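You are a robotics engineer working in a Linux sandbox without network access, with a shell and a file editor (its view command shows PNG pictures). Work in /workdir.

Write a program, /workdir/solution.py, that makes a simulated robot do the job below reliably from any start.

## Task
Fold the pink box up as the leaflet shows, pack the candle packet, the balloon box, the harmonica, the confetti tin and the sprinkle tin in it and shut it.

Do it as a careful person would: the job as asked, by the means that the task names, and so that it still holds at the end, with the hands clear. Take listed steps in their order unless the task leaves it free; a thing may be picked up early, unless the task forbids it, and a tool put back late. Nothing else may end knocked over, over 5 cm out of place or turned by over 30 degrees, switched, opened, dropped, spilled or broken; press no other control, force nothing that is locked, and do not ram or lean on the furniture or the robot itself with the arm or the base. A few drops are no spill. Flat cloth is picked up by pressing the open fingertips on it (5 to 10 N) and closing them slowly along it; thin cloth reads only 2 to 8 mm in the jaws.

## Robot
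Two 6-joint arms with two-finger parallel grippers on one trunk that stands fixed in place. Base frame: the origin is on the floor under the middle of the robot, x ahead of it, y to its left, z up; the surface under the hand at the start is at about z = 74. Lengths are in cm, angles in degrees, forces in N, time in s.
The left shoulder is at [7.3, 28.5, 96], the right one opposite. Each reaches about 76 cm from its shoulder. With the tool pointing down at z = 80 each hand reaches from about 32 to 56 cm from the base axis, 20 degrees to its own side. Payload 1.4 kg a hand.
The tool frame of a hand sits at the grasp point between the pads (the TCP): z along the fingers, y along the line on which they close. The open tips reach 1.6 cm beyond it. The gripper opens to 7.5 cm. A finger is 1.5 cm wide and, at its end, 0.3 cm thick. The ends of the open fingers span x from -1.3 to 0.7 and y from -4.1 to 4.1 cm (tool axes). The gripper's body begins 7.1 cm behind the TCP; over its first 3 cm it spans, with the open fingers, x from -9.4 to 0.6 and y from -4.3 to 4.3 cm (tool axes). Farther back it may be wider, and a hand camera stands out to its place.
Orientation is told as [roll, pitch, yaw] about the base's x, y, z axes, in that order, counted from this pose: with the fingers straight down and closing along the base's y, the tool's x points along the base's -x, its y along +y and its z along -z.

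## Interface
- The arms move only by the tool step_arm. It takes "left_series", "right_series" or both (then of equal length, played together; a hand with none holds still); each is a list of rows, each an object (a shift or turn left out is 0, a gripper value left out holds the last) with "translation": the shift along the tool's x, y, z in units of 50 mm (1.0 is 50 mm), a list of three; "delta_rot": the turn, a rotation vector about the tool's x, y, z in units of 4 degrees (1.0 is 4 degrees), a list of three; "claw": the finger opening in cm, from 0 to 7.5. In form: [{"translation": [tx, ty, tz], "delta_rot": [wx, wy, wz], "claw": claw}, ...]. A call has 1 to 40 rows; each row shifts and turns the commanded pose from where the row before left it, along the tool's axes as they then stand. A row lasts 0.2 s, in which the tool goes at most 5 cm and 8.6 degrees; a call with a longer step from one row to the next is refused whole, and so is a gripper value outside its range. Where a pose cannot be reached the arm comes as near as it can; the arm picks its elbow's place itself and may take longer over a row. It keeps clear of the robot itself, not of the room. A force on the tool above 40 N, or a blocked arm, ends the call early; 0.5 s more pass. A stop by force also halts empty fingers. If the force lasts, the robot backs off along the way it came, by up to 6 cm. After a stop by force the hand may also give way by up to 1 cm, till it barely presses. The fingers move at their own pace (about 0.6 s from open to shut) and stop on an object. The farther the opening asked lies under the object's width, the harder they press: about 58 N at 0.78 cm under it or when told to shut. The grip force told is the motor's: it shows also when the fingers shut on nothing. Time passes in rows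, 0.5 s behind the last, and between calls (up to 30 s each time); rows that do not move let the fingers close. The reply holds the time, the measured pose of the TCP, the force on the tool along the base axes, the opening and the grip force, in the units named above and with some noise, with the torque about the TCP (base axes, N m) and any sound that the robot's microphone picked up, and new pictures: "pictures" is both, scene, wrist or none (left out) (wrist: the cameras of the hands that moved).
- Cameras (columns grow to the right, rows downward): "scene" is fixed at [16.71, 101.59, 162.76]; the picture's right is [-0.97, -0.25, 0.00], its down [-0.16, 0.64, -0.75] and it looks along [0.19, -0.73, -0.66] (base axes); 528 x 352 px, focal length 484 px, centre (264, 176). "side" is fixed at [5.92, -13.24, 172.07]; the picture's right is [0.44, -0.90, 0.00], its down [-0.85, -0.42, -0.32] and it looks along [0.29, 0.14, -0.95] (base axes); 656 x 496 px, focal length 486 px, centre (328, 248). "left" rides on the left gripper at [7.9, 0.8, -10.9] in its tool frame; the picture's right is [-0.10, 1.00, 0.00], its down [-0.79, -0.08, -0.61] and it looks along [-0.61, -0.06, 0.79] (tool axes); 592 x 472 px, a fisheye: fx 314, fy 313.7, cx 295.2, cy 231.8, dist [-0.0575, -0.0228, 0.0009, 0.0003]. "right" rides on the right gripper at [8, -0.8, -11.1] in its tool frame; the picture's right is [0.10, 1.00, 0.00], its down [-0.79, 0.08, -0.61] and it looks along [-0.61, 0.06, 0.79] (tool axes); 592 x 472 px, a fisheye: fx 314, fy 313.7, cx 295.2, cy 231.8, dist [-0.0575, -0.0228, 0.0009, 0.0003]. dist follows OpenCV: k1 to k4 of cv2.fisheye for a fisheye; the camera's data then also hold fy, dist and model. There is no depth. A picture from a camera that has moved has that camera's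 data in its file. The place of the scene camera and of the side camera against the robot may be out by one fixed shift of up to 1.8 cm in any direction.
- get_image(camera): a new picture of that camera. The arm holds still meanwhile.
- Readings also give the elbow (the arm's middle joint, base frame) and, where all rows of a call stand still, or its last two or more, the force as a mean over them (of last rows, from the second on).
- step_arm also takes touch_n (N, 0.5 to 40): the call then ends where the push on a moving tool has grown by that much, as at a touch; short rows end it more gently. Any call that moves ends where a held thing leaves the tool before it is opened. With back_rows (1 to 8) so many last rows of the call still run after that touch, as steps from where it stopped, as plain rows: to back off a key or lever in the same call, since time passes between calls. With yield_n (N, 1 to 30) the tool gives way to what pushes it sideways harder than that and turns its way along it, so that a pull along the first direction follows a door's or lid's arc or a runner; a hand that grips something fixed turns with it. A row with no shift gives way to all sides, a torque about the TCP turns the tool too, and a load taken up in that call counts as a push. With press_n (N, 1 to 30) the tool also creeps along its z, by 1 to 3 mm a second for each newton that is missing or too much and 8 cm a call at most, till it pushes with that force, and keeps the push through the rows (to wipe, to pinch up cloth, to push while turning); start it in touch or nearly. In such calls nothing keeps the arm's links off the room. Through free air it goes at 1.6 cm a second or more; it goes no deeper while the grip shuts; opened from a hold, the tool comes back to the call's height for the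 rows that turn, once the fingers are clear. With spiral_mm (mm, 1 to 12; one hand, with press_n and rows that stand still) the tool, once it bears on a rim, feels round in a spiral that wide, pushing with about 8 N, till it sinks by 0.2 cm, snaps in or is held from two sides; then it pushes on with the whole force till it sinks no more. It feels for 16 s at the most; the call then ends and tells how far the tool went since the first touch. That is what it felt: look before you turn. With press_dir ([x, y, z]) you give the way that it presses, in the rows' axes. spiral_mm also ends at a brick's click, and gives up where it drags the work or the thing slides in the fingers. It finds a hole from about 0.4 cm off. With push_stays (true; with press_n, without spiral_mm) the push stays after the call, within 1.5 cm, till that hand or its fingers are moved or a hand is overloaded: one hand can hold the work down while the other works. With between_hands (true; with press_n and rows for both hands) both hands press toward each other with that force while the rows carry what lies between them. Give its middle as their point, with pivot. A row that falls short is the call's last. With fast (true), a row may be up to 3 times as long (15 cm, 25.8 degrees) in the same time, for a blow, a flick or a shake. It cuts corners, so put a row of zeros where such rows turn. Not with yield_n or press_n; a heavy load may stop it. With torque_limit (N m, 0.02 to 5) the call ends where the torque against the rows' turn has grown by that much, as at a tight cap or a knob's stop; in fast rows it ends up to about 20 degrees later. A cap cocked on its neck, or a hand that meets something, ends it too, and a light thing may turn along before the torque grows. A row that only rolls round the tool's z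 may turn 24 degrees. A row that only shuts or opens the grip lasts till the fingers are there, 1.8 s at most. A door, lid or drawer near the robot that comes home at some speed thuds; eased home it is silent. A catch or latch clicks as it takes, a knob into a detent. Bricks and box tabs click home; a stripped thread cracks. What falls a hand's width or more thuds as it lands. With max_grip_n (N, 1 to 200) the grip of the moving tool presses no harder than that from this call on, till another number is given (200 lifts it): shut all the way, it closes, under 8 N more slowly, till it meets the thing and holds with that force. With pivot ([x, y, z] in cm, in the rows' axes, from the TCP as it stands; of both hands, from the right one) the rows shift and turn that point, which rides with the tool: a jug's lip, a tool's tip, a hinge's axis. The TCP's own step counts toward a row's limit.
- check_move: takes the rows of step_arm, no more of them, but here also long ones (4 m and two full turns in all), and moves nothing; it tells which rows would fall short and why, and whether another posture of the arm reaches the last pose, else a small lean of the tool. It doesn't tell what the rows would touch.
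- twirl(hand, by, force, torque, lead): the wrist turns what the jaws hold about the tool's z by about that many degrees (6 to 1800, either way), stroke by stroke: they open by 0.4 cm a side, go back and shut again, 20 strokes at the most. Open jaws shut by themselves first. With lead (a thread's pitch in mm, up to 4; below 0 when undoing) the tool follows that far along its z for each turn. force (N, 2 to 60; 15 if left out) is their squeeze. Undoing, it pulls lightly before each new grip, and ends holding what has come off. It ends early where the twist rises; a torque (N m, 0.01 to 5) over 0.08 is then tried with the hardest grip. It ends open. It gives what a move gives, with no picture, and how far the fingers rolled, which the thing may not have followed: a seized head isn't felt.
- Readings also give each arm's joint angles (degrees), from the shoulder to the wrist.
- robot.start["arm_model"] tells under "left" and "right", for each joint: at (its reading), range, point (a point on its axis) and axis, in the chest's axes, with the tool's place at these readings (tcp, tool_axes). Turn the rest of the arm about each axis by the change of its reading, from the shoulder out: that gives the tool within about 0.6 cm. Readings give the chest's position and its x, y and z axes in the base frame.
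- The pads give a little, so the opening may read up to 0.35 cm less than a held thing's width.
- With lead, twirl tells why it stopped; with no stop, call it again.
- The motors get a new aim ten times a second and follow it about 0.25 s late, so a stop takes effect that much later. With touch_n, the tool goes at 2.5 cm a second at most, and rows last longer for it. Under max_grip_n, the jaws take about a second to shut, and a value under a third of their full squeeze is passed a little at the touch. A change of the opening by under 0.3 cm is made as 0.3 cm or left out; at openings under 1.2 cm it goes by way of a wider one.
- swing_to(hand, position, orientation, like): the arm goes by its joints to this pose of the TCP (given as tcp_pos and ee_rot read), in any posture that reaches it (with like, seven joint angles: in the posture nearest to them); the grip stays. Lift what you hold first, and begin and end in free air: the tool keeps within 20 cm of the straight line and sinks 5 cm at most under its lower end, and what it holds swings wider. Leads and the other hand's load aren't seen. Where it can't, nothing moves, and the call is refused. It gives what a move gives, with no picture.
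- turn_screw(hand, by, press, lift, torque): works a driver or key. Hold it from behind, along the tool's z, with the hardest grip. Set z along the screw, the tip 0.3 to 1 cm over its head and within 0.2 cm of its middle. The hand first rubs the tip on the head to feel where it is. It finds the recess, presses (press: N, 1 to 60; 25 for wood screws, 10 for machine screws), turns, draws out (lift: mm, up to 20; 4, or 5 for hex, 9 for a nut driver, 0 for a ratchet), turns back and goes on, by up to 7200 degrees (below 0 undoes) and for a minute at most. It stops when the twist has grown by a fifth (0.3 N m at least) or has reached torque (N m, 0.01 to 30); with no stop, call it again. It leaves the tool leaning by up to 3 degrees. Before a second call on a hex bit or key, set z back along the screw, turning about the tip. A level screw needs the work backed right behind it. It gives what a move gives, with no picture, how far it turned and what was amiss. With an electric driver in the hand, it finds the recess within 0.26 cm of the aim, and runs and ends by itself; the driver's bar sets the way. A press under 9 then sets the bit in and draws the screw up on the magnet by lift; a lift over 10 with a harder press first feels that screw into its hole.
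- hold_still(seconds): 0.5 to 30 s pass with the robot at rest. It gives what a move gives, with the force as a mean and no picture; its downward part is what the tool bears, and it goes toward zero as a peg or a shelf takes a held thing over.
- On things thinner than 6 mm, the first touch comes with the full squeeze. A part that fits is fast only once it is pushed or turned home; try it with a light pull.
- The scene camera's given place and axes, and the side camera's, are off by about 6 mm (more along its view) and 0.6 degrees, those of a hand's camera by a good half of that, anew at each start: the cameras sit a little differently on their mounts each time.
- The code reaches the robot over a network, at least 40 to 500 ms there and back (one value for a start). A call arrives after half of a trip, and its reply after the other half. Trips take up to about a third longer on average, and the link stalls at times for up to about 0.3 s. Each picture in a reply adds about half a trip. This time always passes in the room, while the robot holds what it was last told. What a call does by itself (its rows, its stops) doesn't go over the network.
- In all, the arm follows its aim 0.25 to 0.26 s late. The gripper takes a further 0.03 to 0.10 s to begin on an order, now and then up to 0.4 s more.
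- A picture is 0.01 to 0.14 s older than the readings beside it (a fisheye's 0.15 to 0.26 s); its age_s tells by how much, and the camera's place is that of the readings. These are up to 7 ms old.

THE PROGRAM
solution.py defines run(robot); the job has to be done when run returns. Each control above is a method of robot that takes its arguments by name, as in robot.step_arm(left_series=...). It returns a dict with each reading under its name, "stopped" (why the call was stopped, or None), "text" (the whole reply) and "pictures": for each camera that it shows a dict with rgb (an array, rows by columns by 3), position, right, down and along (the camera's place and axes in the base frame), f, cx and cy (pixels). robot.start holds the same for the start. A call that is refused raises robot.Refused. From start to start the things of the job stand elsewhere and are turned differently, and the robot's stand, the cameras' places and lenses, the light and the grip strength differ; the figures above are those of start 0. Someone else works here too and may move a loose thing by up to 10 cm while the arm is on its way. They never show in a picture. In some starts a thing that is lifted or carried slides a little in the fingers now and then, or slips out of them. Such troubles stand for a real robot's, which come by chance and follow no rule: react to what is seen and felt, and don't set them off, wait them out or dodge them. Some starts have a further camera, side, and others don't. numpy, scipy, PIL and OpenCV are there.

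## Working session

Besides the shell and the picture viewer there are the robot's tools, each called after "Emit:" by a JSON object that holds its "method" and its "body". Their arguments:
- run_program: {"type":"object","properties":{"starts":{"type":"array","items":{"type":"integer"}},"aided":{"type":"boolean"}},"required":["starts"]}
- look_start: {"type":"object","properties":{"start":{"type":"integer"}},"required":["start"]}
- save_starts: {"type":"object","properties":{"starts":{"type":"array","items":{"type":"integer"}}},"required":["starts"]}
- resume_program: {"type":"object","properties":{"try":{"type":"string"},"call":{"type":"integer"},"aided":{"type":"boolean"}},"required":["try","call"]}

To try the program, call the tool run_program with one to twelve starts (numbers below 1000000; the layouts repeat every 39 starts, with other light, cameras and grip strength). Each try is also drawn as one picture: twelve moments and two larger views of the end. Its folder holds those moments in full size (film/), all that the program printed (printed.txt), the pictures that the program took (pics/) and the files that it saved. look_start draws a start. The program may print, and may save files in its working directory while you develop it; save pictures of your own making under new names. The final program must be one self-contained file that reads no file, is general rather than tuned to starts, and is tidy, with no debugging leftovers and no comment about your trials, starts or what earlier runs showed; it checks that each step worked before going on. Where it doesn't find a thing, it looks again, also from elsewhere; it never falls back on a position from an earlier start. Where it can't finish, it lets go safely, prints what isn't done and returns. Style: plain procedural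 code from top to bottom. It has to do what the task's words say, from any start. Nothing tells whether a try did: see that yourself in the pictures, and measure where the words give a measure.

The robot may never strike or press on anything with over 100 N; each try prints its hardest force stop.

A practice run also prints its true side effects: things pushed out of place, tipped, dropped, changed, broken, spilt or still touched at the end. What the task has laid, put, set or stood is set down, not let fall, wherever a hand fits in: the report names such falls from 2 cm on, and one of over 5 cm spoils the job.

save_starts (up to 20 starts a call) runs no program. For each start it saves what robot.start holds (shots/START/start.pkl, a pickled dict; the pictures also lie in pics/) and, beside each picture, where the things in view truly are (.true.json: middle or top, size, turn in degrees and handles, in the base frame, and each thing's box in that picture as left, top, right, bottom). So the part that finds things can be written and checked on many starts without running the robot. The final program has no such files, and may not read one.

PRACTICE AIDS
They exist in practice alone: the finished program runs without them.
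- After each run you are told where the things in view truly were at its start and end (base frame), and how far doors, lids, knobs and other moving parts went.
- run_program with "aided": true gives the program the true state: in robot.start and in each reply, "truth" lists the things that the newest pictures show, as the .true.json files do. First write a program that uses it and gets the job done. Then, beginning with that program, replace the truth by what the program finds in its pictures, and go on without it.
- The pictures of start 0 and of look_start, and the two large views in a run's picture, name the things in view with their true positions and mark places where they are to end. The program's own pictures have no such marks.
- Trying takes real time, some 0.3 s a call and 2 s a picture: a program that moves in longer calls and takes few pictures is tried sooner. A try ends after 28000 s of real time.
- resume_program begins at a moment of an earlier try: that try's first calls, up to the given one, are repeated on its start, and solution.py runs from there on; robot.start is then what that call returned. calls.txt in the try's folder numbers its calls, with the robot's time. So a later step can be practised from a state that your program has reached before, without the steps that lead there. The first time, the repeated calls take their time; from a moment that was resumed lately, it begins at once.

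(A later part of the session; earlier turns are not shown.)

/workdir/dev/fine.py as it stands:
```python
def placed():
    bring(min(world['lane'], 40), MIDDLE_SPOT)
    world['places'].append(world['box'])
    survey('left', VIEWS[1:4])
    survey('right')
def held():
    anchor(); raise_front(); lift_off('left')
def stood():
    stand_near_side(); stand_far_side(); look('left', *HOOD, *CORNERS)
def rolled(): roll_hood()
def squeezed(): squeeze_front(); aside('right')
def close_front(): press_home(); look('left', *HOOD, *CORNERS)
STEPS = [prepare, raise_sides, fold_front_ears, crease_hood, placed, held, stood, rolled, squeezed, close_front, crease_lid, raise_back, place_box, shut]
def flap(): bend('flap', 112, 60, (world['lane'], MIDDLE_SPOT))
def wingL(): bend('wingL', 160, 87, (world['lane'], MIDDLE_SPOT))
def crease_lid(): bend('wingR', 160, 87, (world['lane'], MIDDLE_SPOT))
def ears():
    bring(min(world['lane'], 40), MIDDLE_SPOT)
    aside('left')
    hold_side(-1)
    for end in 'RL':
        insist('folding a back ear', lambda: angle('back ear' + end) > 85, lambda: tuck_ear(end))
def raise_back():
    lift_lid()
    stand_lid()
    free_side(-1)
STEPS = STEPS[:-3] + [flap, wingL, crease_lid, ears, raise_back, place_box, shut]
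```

```bash
cd /workdir; wc -l src/*.py dev/c3.py; cat src/1_arm.py
```

```text
  482 src/1_arm.py
   87 src/2_model.py
  190 src/3_see.py
  563 src/4_fold.py
   68 src/5_items.py
   85 src/6_main.py
  133 src/9_dev.py
   55 dev/c3.py
 1663 total
"""Folds the pink mailer box from its flat blank, packs five party things into it and shuts it.

Lengths are in cm, angles in degrees, forces in N; poses are 4 x 4 matrices.
The box's frame lies under the middle of its floor, with x along the front wall and y toward the lid.
"""
from itertools import cycle

import cv2
import numpy as np
from scipy.ndimage import map_coordinates
from scipy.optimize import least_squares
from scipy.spatial.transform import Rotation

HANDS = ('left', 'right')
SIGN = {'left': -1, 'right': 1}
TABLE = 74.0

robot = None
arm = {hand: {} for hand in HANDS}      # calibration, aim and queued rows of each arm
world = {'angles': {}, 'shots': []}     # the latest reply and all that has been seen


class Trouble(Exception):
    """A move or a look went wrong; the step may be tried again."""


class Unfinished(Exception):
    """A step could not be done."""


# ---------------------------------------------------------------- geometry

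def sin(a):
    return np.sin(np.radians(a))


def cos(a):
    return np.cos(np.radians(a))


def atan(y, x):
    return np.degrees(np.arctan2(y, x))


def rx(a):
    return np.array([[1, 0, 0], [0, cos(a), -sin(a)], [0, sin(a), cos(a)]])


def ry(a):
    return np.array([[cos(a), 0, sin(a)], [0, 1, 0], [-sin(a), 0, cos(a)]])


def rz(a):
    return np.array([[cos(a), -sin(a), 0], [sin(a), cos(a), 0], [0, 0, 1]])


def turn(vector):
    return Rotation.from_rotvec(np.radians(vector)).as_matrix()


def rotvec(R):
    return np.degrees(Rotation.from_matrix(R).as_rotvec())


def frame(R=np.eye(3), p=(0, 0, 0)):
    T = np.eye(4)
    T[:3, :3], T[:3, 3] = R, p
    return T


def inv(T):
    return frame(T[:3, :3].T, -T[:3, :3].T @ T[:3, 3])


def put(T, points):
    return np.asarray(points, float) @ T[:3, :3].T + T[:3, 3]


def shift(T, by):
    return frame(T[:3, :3], T[:3, 3] + by)


def at(R, place, point=(0, 0, 1.6)):
    """The pose with axes R that has its own point (the fingertips) at a place."""
    return frame(R, np.asarray(place, float) - R @ np.asarray(point, float))


def gap(A, B):
    return np.linalg.norm(A[:3, 3] - B[:3, 3]), np.linalg.norm(rotvec(A[:3, :3].T @ B[:3, :3]))


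def blend(A, B, s, about=(0, 0, 1.6)):
    R = A[:3, :3] @ turn(s * rotvec(A[:3, :3].T @ B[:3, :3]))
    return at(R, (1 - s) * put(A, about) + s * put(B, about), about)


def yaw_of(T):
    return atan(T[1, 0], T[0, 0])


# ---------------------------------------------------------------- the arms

DOWN = np.diag([-1., 1., -1.])
FLANGE = np.array([[0, 0, 1.], [0, 1, 0], [-1, 0, 0]])
LIMITS = np.array([[-148, 173], [-88, 118], [2, 175], [-88, 88], [2, 178], [-118, 118.]])
STIFFNESS = np.radians([80, 80, 80, 10, 10, 10.])       # N m per degree
PLAY = np.array([.25, .75, .45, .38, .4, .4])           # how far friction lets a joint trail
BACKLASH = np.array([-.15, -.05, 0, 0, -.05, -.05])
MOST_SAG = 12.5

# Forearm, wrist and hand as balls (x, y, z, radius); the last two are the fingers.
BALLS = [np.array([(x, 0, 5 + x / 24, 4.) for x in np.linspace(2, 24.5, 7)]),
         np.array([(7.4, 0, 5, 4.3), (3.5, 0, 3, 3.8), (7.4, 0, 0, 4.2)]),
         np.array([(-4.4, 0, -13, 3.5), (-4.4, 0, -10, 3.5),
                   *[(x, y, -8.5, 2.2) for x in (-7.5, -4.4, -1.3) for y in (-3, 3)],
                   (8, 0, -11.5, 2.5), (4, 0, -12, 1.5), (-2, 0, -4.5, 2.5), (-.7, 0, -1.5, 1.3)])]
RADII = np.concatenate([b[:, 3] for b in BALLS])


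def other(hand):
    return HANDS[hand == 'left']


def shoulder(hand):
    return np.array([6., -30. * SIGN[hand], 96.])


def bearing(hand, place):
    return atan(place[1] - shoulder(hand)[1], place[0] - shoulder(hand)[0])


def links(hand, q):
    """Frames of forearm, wrist and tool, and a point on and the axis of each joint."""
    g = SIGN[hand]
    A = rz(g * q[0])
    B = A @ ry(q[1])
    C = B @ ry(q[2] - 90)
    D = C @ ry(q[3])
    E = D @ rz(-g * (q[4] - 90))
    F = E @ rx(g * q[5])
    p2 = shoulder(hand) + A @ [2, 0, 0]
    p3 = p2 + B @ [0, 0, 26.4]
    p4 = p3 + C @ [24.5, 0, 6.]
    p5 = p4 + D @ [7.4, 0, 0]
    frames = [frame(C, p3), frame(D, p4), frame(F @ FLANGE, p5 + F @ [16.63, 0, -4.4])]
    axes = np.array([[0, 0, g], A[:, 1], A[:, 1], A[:, 1], -g * D[:, 2], g * E[:, 0]])
    return frames, np.array([shoulder(hand), p2, p3, p4, p5, p5]), axes


def pose_of(hand, q):
    return links(hand, q)[0][2]


def joints_of(hand, T):
    """Joint angles for a tool pose, or None where it is too far."""
    g = SIGN[hand]
    F = T[:3, :3] @ FLANGE.T
    wrist = T[:3, 3] - F @ [16.63, 0, -4.4] - shoulder(hand)
    swing = atan(wrist[1], wrist[0])
    G = rz(-swing) @ F
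    side = np.degrees(np.arcsin(np.clip(G[1, 0], -1, 1)))
    pitch = (atan(-G[2, 0], G[0, 0]) + 100) % 360 - 100
    X = (ry(pitch) @ rz(side)).T @ G
    u = np.hypot(wrist[0], wrist[1]) - 2 - 7.4 * cos(pitch)
    v = wrist[2] + 7.4 * sin(pitch)
    upper, fore = 26.4, np.hypot(24.5, 6)
    c = (u * u + v * v - upper ** 2 - fore ** 2) / (2 * upper * fore)
    if abs(c) > 1:
        return None
    elbow = np.degrees(np.arccos(c))
    q2 = atan(u, v) - atan(fore * sin(elbow), upper + fore * c)
    q3 = elbow + atan(6, 24.5)
    return np.array([g * swing, q2, q3, pitch - q2 - q3 + 90, 90 - g * side, g * atan(X[2, 1], X[1, 1])])


def margin(q):
    return -99 if q is None else float(np.min(np.minimum(q - LIMITS[:, 0], LIMITS[:, 1] - q)))


def balls(hand, q):
    return np.concatenate([put(T, b[:, :3]) for T, b in zip(links(hand, q)[0], BALLS)])


def clearance(hand, q):
    """Room between an arm and the other one."""
    A, B = balls(hand, q), balls(other(hand), joints_of(other(hand), arm[other(hand)]['aim']))
    return float((np.linalg.norm(A[:, None] - B[None], axis=2) - RADII[:, None] - RADII).min())


def trunk_room(hand, q):
    return (balls(hand, q)[7:, 0] - RADII[7:]).min() - 17


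def ease(hand, T):
    """How comfortably a hand takes a pose: below 0 it cannot, from 15 on it is at ease."""
    q = joints_of(hand, T)
    if q is None:
        return -99
    table_room = (balls(hand, q)[:-2, 2] - RADII[:-2]).min() - TABLE - .3
    return min(15, margin(q), q[2] - 25, 3 * clearance(hand, q), 6 * trunk_room(hand, q), 10 * table_room)


def choose(hand, poses, leans=(0, 15, 30, 38, -15, -30)):
    """The flip and lean of the hand at which all of poses(flip, lean) are easiest."""
    ways = [(flip, lean) for flip in (1, -1) for lean in leans]
    return max(ways, key=lambda way: min(ease(hand, T) for T in poses(*way)) - abs(way[1]) / 10)


def tool(heading, lean=0, tilt=0, spin=0):
    return rz(heading) @ ry(-lean) @ rx(tilt) @ rz(spin) @ DOWN


def read_joints(hand):
    now = world['now']
    roll, pitch, yaw = now[hand + '_ee_rot']
    q = joints_of(hand, frame(rz(yaw) @ ry(pitch) @ rx(roll) @ DOWN, now[hand + '_tcp_pos']))
    coarse = np.delete(np.array(now[hand + '_joint angles'], float), 2)
    return q if q is not None and np.abs(q - coarse).max() < .5 else coarse


def true_joints(hand):
    return read_joints(hand) + arm[hand]['offset'] + BACKLASH * arm[hand]['way']


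def where(hand):
    return pose_of(hand, true_joints(hand))


def opening(hand):
    return world['now'][hand + '_grip_width']


def friction(q):
    return np.array([.25, .42 + .45 * max(0, sin(q[1])), .45, .38, .4, .4])


def sag(hand, q, force, point):
    """The joints' deflection while a point of the tool exerts a force."""
    frames, points, axes = links(hand, q)
    return (axes * np.cross(put(frames[2], point) - points, force)).sum(1) / 100 / STIFFNESS


# ---------------------------------------------------------------- moving

def row_between(A, B):
    D = inv(A) @ B
    return {'translation': (D[:3, 3] / 5).tolist(), 'delta_rot': (rotvec(D[:3, :3]) / 4).tolist()}


def rows_between(A, B, least=1):
    distance, angle = gap(A, B)
    count = max(least, int(max(distance / 4.9, angle / 8.4)) + 1)
    way = [blend(A, B, s, (0, 0, 0)) for s in np.linspace(0, 1, count + 1)]
    return [row_between(a, b) for a, b in zip(way, way[1:])]


def row_pose(row):
    return frame(turn(4 * np.array(row['delta_rot'])), 5 * np.array(row['translation']))


def still():
    return {'translation': [0., 0., 0.], 'delta_rot': [0., 0., 0.]}


def rest_here(hand):
    """Takes the place where the arm stands as its command."""
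    arm[hand].update(command=pose_of(hand, read_joints(hand)), aim=where(hand), sag=np.zeros(6), lead=np.zeros(6), rows=[])


def sync(hand):
    """Gives the arm a command that is known exactly."""
    q = read_joints(hand)
    T = pose_of(hand, q)
    rest_here(hand)
    try:
        world['now'] = robot.swing_to(hand=hand, position=T[:3, 3].tolist(), like=np.insert(q, 2, 0).tolist(),
                                      orientation=Rotation.from_matrix(T[:3, :3] @ DOWN).as_euler('xyz', degrees=True).tolist())
    except robot.Refused:
        pass


def go(hand, T=None, push=(0, 0, 0), point=(0, 0, 1.6), claw=None, step=3., rows=1, joint=False, more=0):
    """Queues rows that take a hand to T, where a point of it exerts the force push (None: the same as before).

    The joints are soft, so the command leads each one by its friction and by its sag under that force.
    In steps under 2 cm the fingers move along with the rows, else they start at once.
    """
    a = arm[hand]
    A = a['aim']
    T = A if T is None else T
    qa, qb = joints_of(hand, A), joints_of(hand, T)
    if margin(qb) < 0 or qa is None:
        raise Trouble(f'the {hand} hand cannot reach its aim')
    sag0, claw0, last = a['sag'], a['claw'], qa + a['sag']
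    sag1 = more + (sag0 if push is None else sag(hand, qb, np.asarray(push, float), point))
    sag1 = sag1 / max(1, np.abs(sag1).max() / MOST_SAG)
    while trunk_room(hand, qb + sag1) < .1 < trunk_room(hand, qb):
        sag1 = .93 * sag1

    def between(s):
        return pose_of(hand, qa + (qb - qa) * s) if joint else blend(A, T, s)

    fine = [between(s) for s in np.linspace(0, 1, 9)]
    longest = max(max(d / step, t / 5.5) for d, t in map(gap, fine, fine[1:]))
    count = max(rows, int(np.ceil(8 * longest)), int(np.ceil(np.abs(sag1 - sag0).max() / 2.5)))
    shares = [i / count for i in range(1, count + 1)]
    if step >= 2 and count >= 3:
        shares[-1:] = [1 - .4 / count, 1 - .1 / count, 1]
    for s in shares:
        q = joints_of(hand, between(s))
        if margin(q) < 0:
            raise Trouble(f'the {hand} hand cannot pass on its way')
        q = q + sag0 + (sag1 - sag0) * s
        a['lead'] = np.clip(a['lead'] + 6 * (q - last), -PLAY, PLAY)
        command = pose_of(hand, q - a['offset'] + a['lead'] / PLAY * (friction(q) - BACKLASH))
        a['rows'] += rows_between(a['command'], command)
        a['command'], last = command, q
        if claw is not None:
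            a['rows'][-1]['claw'] = a['claw'] = float(np.clip(claw if step >= 2 else claw0 + (claw - claw0) * s, 0, 7.5))
    a.update(aim=T, sag=sag1, way=a['lead'] / PLAY)


def wait(hand, rows=1):
    arm[hand]['rows'] += [still() for _ in range(rows)]


def rejoin(hand, done, left):
    """Rows that lead back into a series which ended early."""
    command = arm[hand]['command']
    for row in left[::-1]:
        command = command @ inv(row_pose(row))
    rows = rows_between(pose_of(hand, read_joints(hand)), command, 4)
    claws = [row['claw'] for row in done if 'claw' in row]
    if claws:
        rows[-1]['claw'] = claws[-1]
    return rows + left


def send(rest=1, **options):
    """Plays the queued rows of both hands."""
    queue = {hand: arm[hand]['rows'] for hand in HANDS if arm[hand]['rows']}
    for hand in queue:
        arm[hand]['rows'] = []
    for _ in range(12):
        if not queue:
            return
        count = max(map(len, queue.values())) + rest
        queue = {hand: rows + [still()] * (count - len(rows)) for hand, rows in queue.items()}
        try:
            world['now'] = robot.step_arm(**{hand + '_series': rows[:40] for hand, rows in queue.items()}, **options)
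        except robot.Refused as why:
            raise Trouble(f'a move was refused: {why}')
        world['heard'] += str(world['now'].get('heard') or '')
        why = world['now']['stopped'] or next((str(v) for k, v in world['now'].items() if 'out of reach' in k), None)
        if not why:
            queue, rest = {hand: rows[40:] for hand, rows in queue.items() if count > 40}, 0
        elif 'left the tool' in why and not world.get('carrying'):
            done = int(why.split()[3])
            for hand in HANDS:
                if hand in queue or np.abs(arm[hand]['sag']).max() > .3:
                    queue[hand] = rejoin(hand, queue.get(hand, [])[:done], queue.get(hand, [])[done:])
                else:
                    rest_here(hand)
        else:
            raise Trouble(why)
    raise Trouble('a move kept ending early')


def settle(hand):
    """Corrects each joint by its reading till the free fingertips are where they were sent."""
    send()
    a = arm[hand]
    for _ in range(3):
        if np.linalg.norm(put(where(hand), [0, 0, 1.6]) - put(a['aim'], [0, 0, 1.6])) < .15:
            return
        q, error, command = read_joints(hand), lack(hand), joints_of(hand, a['command'])
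        if command is None:
            return
        large = np.abs(error) > [.08, .12, .12, .25, .25, .3]
        way = np.where(large, np.sign(error), a['way'])
        better = np.where((command - q) * error > 0, command + error, q + error + way * friction(q))
        T = pose_of(hand, np.where(large, better, command))
        a.update(rows=rows_between(a['command'], T), command=T, way=way, lead=way * PLAY)
        send()


def lack(hand):
    return joints_of(hand, arm[hand]['aim']) - true_joints(hand)


def above(hand, T, rise):
    """T raised, leaning outward as far as the reach needs."""
    heading, place = bearing(hand, T[:3, 3]), put(T, [0, 0, 1.6]) + [0, 0, rise]
    for lean in range(0, 60, 3):
        U = at(rz(heading) @ ry(-lean) @ rz(-heading) @ T[:3, :3], place)
        q = joints_of(hand, U)
        if margin(q) > 3 and q[2] > 35:
            return U
    return shift(T, [0, 0, rise])


def lift_off(hand, rise=8):
    """Unloads a hand and raises it."""
    go(hand, step=1, rows=2)
    go(hand, above(hand, arm[hand]['aim'], rise))


def route(hand, T, claw=None):
    """Goes to T by the joints, bending the way round the other arm if need be."""
    qa, qb = joints_of(hand, arm[hand]['aim']), joints_of(hand, T)
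    if qa is None or margin(qb) < 0:
        raise Trouble(f'the {hand} hand cannot reach its aim')
    ways = []
    for aside_by in (0, 5, 10, 15):
        for outward in (0, 7, 14):
            bulge = np.array([-aside_by, outward, -1.3 * outward, .3 * outward, 0, 0])
            way = [qa + (qb - qa) * s + bulge * min(1, 3 * s, 3 - 3 * s) for s in np.linspace(0, 1, 10)]
            room = min(min(2.5, clearance(hand, q), trunk_room(hand, q), margin(q), q[2] - 20) for q in way[1:-1])
            ways.append((room - (aside_by + outward) / 100, way[3::3] if bulge.any() else way[-1:]))
    for q in max(ways, key=lambda way: way[0])[1]:
        go(hand, pose_of(hand, q), claw=claw, joint=True)


def hover(hand, T, claw=None, height=6.):
    """Brings a hand over the pose T, passing high enough over the box."""
    A = arm[hand]['aim']
    card = card_points()
    for level in np.arange(max(TABLE + 9, T[2, 3] + height), TABLE + 26, 3.):
        start, end = above(hand, A, level - A[2, 3]) if level > A[2, 3] + .5 else A, above(hand, T, level - T[2, 3])
        qa, qb = joints_of(hand, start), joints_of(hand, end)
        if qa is None or qb is None or min(room_over(card, hand, qa + (qb - qa) * s) for s in np.linspace(.1, .9, 9)) > .5:
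            break
    if start is not A:
        go(hand, start)
    route(hand, end, claw)
    if level > T[2, 3] + height + 3:
        go(hand, above(hand, T, height))
    send()


def room_over(points, hand, q):
    """Room between a hand, its open fingers included, and some points."""
    tips = put(pose_of(hand, q), [(0, y, z) for y in (-4, 0, 4) for z in (.6, -2)])
    centres, radii = np.r_[balls(hand, q)[7:], tips], np.r_[RADII[7:], np.ones(6)]
    return float((np.linalg.norm(centres[:, None] - points[None], axis=2) - radii[:, None]).min())


def aside(hand):
    """Takes a hand out of the other one's way."""
    place = np.array([32, -38 * SIGN[hand], TABLE + 18])
    hover(hand, frame(tool(bearing(hand, place)), place), height=0)


def recover():
    """Lets go and raises both hands after a move that went wrong."""
    world['carrying'] = False
    for hand in HANDS:
        rest_here(hand)
    for hand in HANDS:
        try:
            if arm[hand]['aim'][2, 3] < TABLE + 12:
                go(hand, claw=min(7.5, opening(hand) + 1.5))
                wait(hand, 2)
                go(hand, above(hand, arm[hand]['aim'], 8), step=1.5)
                send(max_grip_n=200)
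        except Trouble:
            rest_here(hand)
        sync(hand)


def insist(what, done, action, tries=4):
    """Repeats an action till a look shows that it has worked."""
    for attempt in range(tries + 1):
        try:
            if done():
                return
            if attempt < tries:
                action()
        except Trouble as why:
            print(f'{what}: {why}')
            recover()
    raise Unfinished(what)
```

```bash
cd /workdir; cat dev/c3.py; cat src/6_main.py; cat src/9_dev.py; cat tools/build.py
```

```text
exec(open('/workdir/dev/fine.py').read())
def creased(): pass
STEPS = STEPS[:-1] + [creased, shut]
def horn(rise, flip, lean=0, depth=.8, by=(0, 0, 0)):
    K = world['box'] @ frame(rz(180), [0, -5.85, 4.18])
    claw = (.8 * cos(rise) + .93) / sin(rise) + .2
    return jaws(K, rise, polar(-depth, rise) + by, flip, -claw / 2, lean), claw

def lid_finger(total, flip, lean, off=0.):
    rise = np.interp(total, (30, 170), (55, 63))
    place = put(inv(world['box']) @ lid_pose(total), [0, 23, 0]) - polar(np.interp(total, (100, 140), (2.3, 3)), max(total, rise + 23), -.3 - off)
    return jaws(world['box'], rise, place, flip, 0, lean)

def hooked():
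    behind = world['box'][:3, 1]
    hold_side(1)
    world['way'] = way = push_lid(142, 175)
    free_side(1)
    go('left', lid_finger(150, *way), push=[0, 0, -1], step=.7)
    send()
    world['flip'] = flip = choose('right', lambda flip, _: [horn(38, flip)[0], horn(68, flip)[0]], (0,))[0]
    log(flip, way)
    come('right', lambda: horn(38, flip, by=(0, 3, 1.5))[0], horn(38, flip)[1], 'back', 'lid', 'flap', height=3)
    go('right', horn(38, flip, by=(0, .7, .4))[0], step=1)
    settle('right')
    go('right', horn(38, flip, by=(0, -.3, .3))[0], step=.4)
    send()
    world['box'] = shift(world['box'], .15 * behind)
    go('right', horn(38, flip)[0], rows=3)
    send()
    go('left', lid_finger(156, *way), push=[0, 0, -1], step=.7, rows=3)
    send()

def shut_lid():
    way, flip = world['way'], world['flip']
    behind = world['box'][:3, 1]
    def lower(total, down, **options):
        go('left', shift(lid_finger(total, *way), .3 * behind), push=[0, 0, -down], step=1., **options)
    for rise in (48, 58, 68):
        pose, claw = horn(rise, flip)
        go('right', pose, claw=claw, step=.5, rows=3)
        send()
    for total, down in ((158, 2), (163, 2.5), (168, 2.5), (172, 2.5), (174, 2.5)):
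        lower(total, down, rows=3)
        send()
    go('right', horn(60, flip, depth=-.7)[0], claw=2.2, step=.5, rows=4)
    send()
    go('right', horn(60, flip, depth=-4)[0])
    send()
    for total, down in ((180, 3), (180, 7), (180, 0), (177, 0), (172, 0), (165, 0), (155, 0)):
        lower(total, down, rows=2)
        send()
    look('right', 'back', 'lid', 'flap')
shut_lid = traced(shut_lid); hooked = traced(hooked)
STEPS = STEPS[:-1] + [hooked, shut]


# ---------------------------------------------------------------- the job

LEFT_SPOT, MIDDLE_SPOT = 27., 14.


def prepare():
    begin()
    find_blank()
    aside('right')
    survey('left')
    survey('right')


def raise_sides():
    first = max(('sideL', 'sideR'), key=lambda name: bending_ease(name, best_flip(name)) + 2 * (name == 'sideL'))
    if bending_ease(first, best_flip(first)) < 16:
        bend(first, 110, 29)
        bring(float(np.clip(world['box'][0, 3], world['lane'], 44)), LEFT_SPOT)
    bend(first, 110, 53)
    if first == 'sideL':
        bend('sideR', 110, 53, (min(world['lane'], 39), LEFT_SPOT))
    else:
        bend('sideL', 110, 53, (max(world['lane'], 40), LEFT_SPOT - 3))


def fold_front_ears():
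    bring(world['lane'], LEFT_SPOT)
    for end in 'LR':
        insist('folding a front ear', lambda: angle('front ear' + end) > 55, lambda: sweep_ear(end))


def crease_hood():
    bend('hood', 114, 45, (world['lane'], LEFT_SPOT))


def close_front():
    bring(min(world['lane'], 40), MIDDLE_SPOT)
    world['places'].append(world['box'])
    survey('left', VIEWS[1:4])
    survey('right')
    insist('locking the front wall', lambda: angle('inner') > 80 and angle('top') > 85, lock_front, tries=3)


def crease_lid():
    for name, peak, goal in (('flap', 112, 60), ('wingL', 160, 87), ('wingR', 160, 87)):
        bend(name, peak, goal, (world['lane'], MIDDLE_SPOT))


def raise_back():
    bring(min(world['lane'], 40), MIDDLE_SPOT)
    aside('left')
    hold_side(-1)
    for end in 'RL':
        insist('folding a back ear', lambda: angle('back ear' + end) > 85, lambda: tuck_ear(end))
    lift_lid()
    stand_lid()
    free_side(-1)


def place_box():
    aside('right')
    bring(min(world['lane'], 42), 2.5, 10)
    aside('left')


def shut():
    shut_lid()
    for hand in HANDS:
        aside(hand)


STEPS = [prepare, raise_sides, fold_front_ears, crease_hood, close_front, crease_lid, raise_back, place_box, shut]


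def run(the_robot):
    global robot
    robot = the_robot
    try:
        for step in STEPS:
            step()
    except (Trouble, Unfinished) as why:
        recover()
        print(f'Not done: {why}')


# ================================================================ DEV ONLY
import pickle, os, time, traceback
np.set_printoptions(precision=1, suppress=True, linewidth=200, legacy='1.25')
NAME = {'sideL': 'left side', 'sideR': 'right side', 'front earL': 'left front ear', 'front earR': 'right front ear', 'back earL': 'left back ear',
        'back earR': 'right back ear', 'front': 'front wall', 'top': 'wall top', 'inner': 'inner wall', 'back': 'back wall', 'lid': 'lid',
        'flap': 'lid flap', 'wingL': 'left lid wing', 'wingR': 'right lid wing'}
SHORT = {n: n.replace('front ear', 'fe').replace('back ear', 'be').replace('side', 's').replace('wing', 'w').replace('front', 'fr').replace('inner', 'in') for n in NAME}


class Rec:
    def __init__(s, r):
        s.r, s.start, s.Refused, s.n, s.f, s.truth = r, r.start, r.Refused, 0, open('log.pkl', 'wb'), r.start.get('truth')

    def note(s, *what):
        pickle.dump(what, s.f); s.f.flush()

    def __getattr__(s, name):
        def call(**k):
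            rep = getattr(s.r, name)(**k); s.n += 1
            if rep.get('pictures'): s.truth = rep.get('truth')
            s.note('call', s.n, name, k, {a: b for a, b in rep.items() if a != 'pictures'})
            if rep.get('heard'): log(f"<{rep['heard']}>")
            if rep.get('stopped'): log(f"<STOP {s.n} {rep['stopped'][:70]}>")
            return rep
        return call


def log(*a):
    print(*a, end=' ', file=LOG, flush=True)


def truth():
    return {t['name'].replace('pink box ', ''): t for t in robot.truth or []}


def true_box():
    b = truth().get('pink box')
    return b and frame(rz(b['yaw']), [*b['centre'][:2], TABLE])


def true_angles():
    t = truth()
    return {n: t[m]['now'] for n, m in NAME.items() if m in t}


def snap(kind, hand, names, picture):
    robot.note(kind, robot.n, hand, names, dict(eye=eye(hand), tool=where(hand), box=world['box'].copy(), angles=dict(world['angles']), claw=opening(hand),
               other=where(other(hand)), other_claw=opening(other(hand)), gauge=world.get('gauge'), truth=robot.truth, lens=arm[hand]['lens'], step=world.get('step')))


def true_look(hand, *names):
    send()
    picture = take(hand); snap('look', hand, names, picture)
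    if true_box() is not None:
        world['box'] = world['gauge'] @ true_box()
    world['angles'].update(true_angles())
    names = [k for m in names for k in (HOOD if m == 'hood' else (m,))]; b = truth().get('pink box')
    log(f"[{robot.n}", *[f"{SHORT[k]}={true_angles()[k]:.0f}" if k in true_angles() else SHORT[k] + '?' for k in names],
        '?' if not b else '@%.0f,%.0f/%.0f' % (*b['centre'][:2], b['yaw']) + (f" tilt{b['tilt']}" if b['tilt'] > 1 else '') + ']')


def true_find_blank():
    world['box'] = true_box(); world['places'] = [world['box']]
    x = world['box'][0, 3]; world['lane'] = float(max(min(x + 3, 40), 37, x - 10.5))


_calibrate = calibrate
def calibrate():
    _calibrate()
    if true_box() is not None: world['gauge'] = world['box'] @ inv(true_box())
    log('c')


WATCHING = []
def traced(fn):
    def wrap(*a, **k):
        log(fn.__name__ + ('' if not a or not isinstance(a[0], str) else '(' + a[0] + ')'))
        on = fn.__name__ in WATCH
        if on: WATCHING.append(fn.__name__)
        try: r = fn(*a, **k)
        finally:
            if on: WATCHING.pop()
        if isinstance(r, float): log(f'>{r:.0f}')
        return r
    wrap.__name__ = fn.__name__
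    return wrap


_send = send
def send(*a, **k):
    hands = [h for h in HANDS if arm[h]['rows']]
    if not (WATCHING and hands) or DRY: return _send(*a, **k)
    _send(*a, **k); h = hands[0]; robot.get_image(camera=SPY or h); t = true_angles(); b = truth().get('pink box'); n = world['now']
    B = world['gauge'] @ true_box() if b else world['box']
    log(f"\n  <{robot.n}", *[f"{SHORT[k]}={t[k]:.0f}" for k in SHOW if k in t], '' if not b else '@%.1f,%.1f/%.0f t%d' % (*b['centre'][:2], b['yaw'], b['tilt']),
        h[0], put(inv(B) @ where(h), [0, 0, 1.6]), 'F', -np.round(B[:3, :3].T @ n[h + '_contact_force']), 'w%.1f>' % n[h + '_grip_width'])


for _n in 'shut_lid prise stroke carry sweep_ear anchor raise_front stand_near_side stand_far_side roll_hood squeeze_front press_home hold_side free_side tuck_ear lift_lid stand_lid push_lid recover swing'.split():
    if _n in globals(): globals()[_n] = traced(globals()[_n])


def save(name):
    world['now'] = {k: v for k, v in world['now'].items() if k != 'pictures'}
    pickle.dump((arm, world, robot.n), open(name + '.ck', 'wb'))


def restore(path):
    a, w, robot.n = pickle.load(open('/workdir/runs/' + path + '.ck', 'rb'))
    arm.update(a); world.update(w)
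    if 'left_tcp_pos' in robot.start: world['now'] = robot.start


def run(the_robot):
    global robot, LOG
    LOG = open('trace.txt', 'w'); robot = Rec(the_robot); steps = STEPS
    names = [s.__name__ for s in STEPS]
    if RESUME:
        restore(RESUME); steps = STEPS[names.index(RESUME.split('/')[1]) + 1:]
    try:
        for step in steps:
            world['step'] = step.__name__; log(f'\n{step.__name__.upper()} {robot.n}:'); step(); send(); save(step.__name__)
            if step.__name__ == UNTIL: break
        print('end', robot.n, {SHORT[k]: round(v) for k, v in world['angles'].items()})
    except (Trouble, Unfinished) as why:
        log('\nFAILED', why, traceback.format_exc().split('\n')[-8:-2:2]); print('FAILED in', world['step'], robot.n, str(why)[:100])
        if not DRY: recover()
DRY = False
_print = print
def print(*a, **k):
    (_print if 'file' in k or a[0] == 'end' or a[0] == 'FAILED in' else lambda *a: log('{', str(a[0])[:90], '}'))(*a, **k)
"""build.py [final] [resume=RUN/STEP] [until=STEP] [true=look,find_blank] [extra=file]"""
import sys,glob
o=dict(a.split('=') if '=' in a else (a,1) for a in sys.argv[1:])
s=''.join(open(f).read() for f in sorted(glob.glob('/workdir/src/[1-8]_*.py')))
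if 'final' not in o:
    s+=open('/workdir/src/9_dev.py').read()+f"RESUME={o.get('resume')!r};UNTIL={o.get('until')!r};WATCH={o.get('watch','').split(',')!r};SPY={o.get('spy')!r};SHOW={o.get('show','front,top,inner,sideL,sideR').replace('_',' ').split(',')!r}\n"
    for n in filter(None,o.get('true','').split(',')): s+=f'{n}=true_{n}\n'
    if 'extra' in o: s+=open(o['extra']).read()
open('/workdir/solution.py','w').write(s)
```

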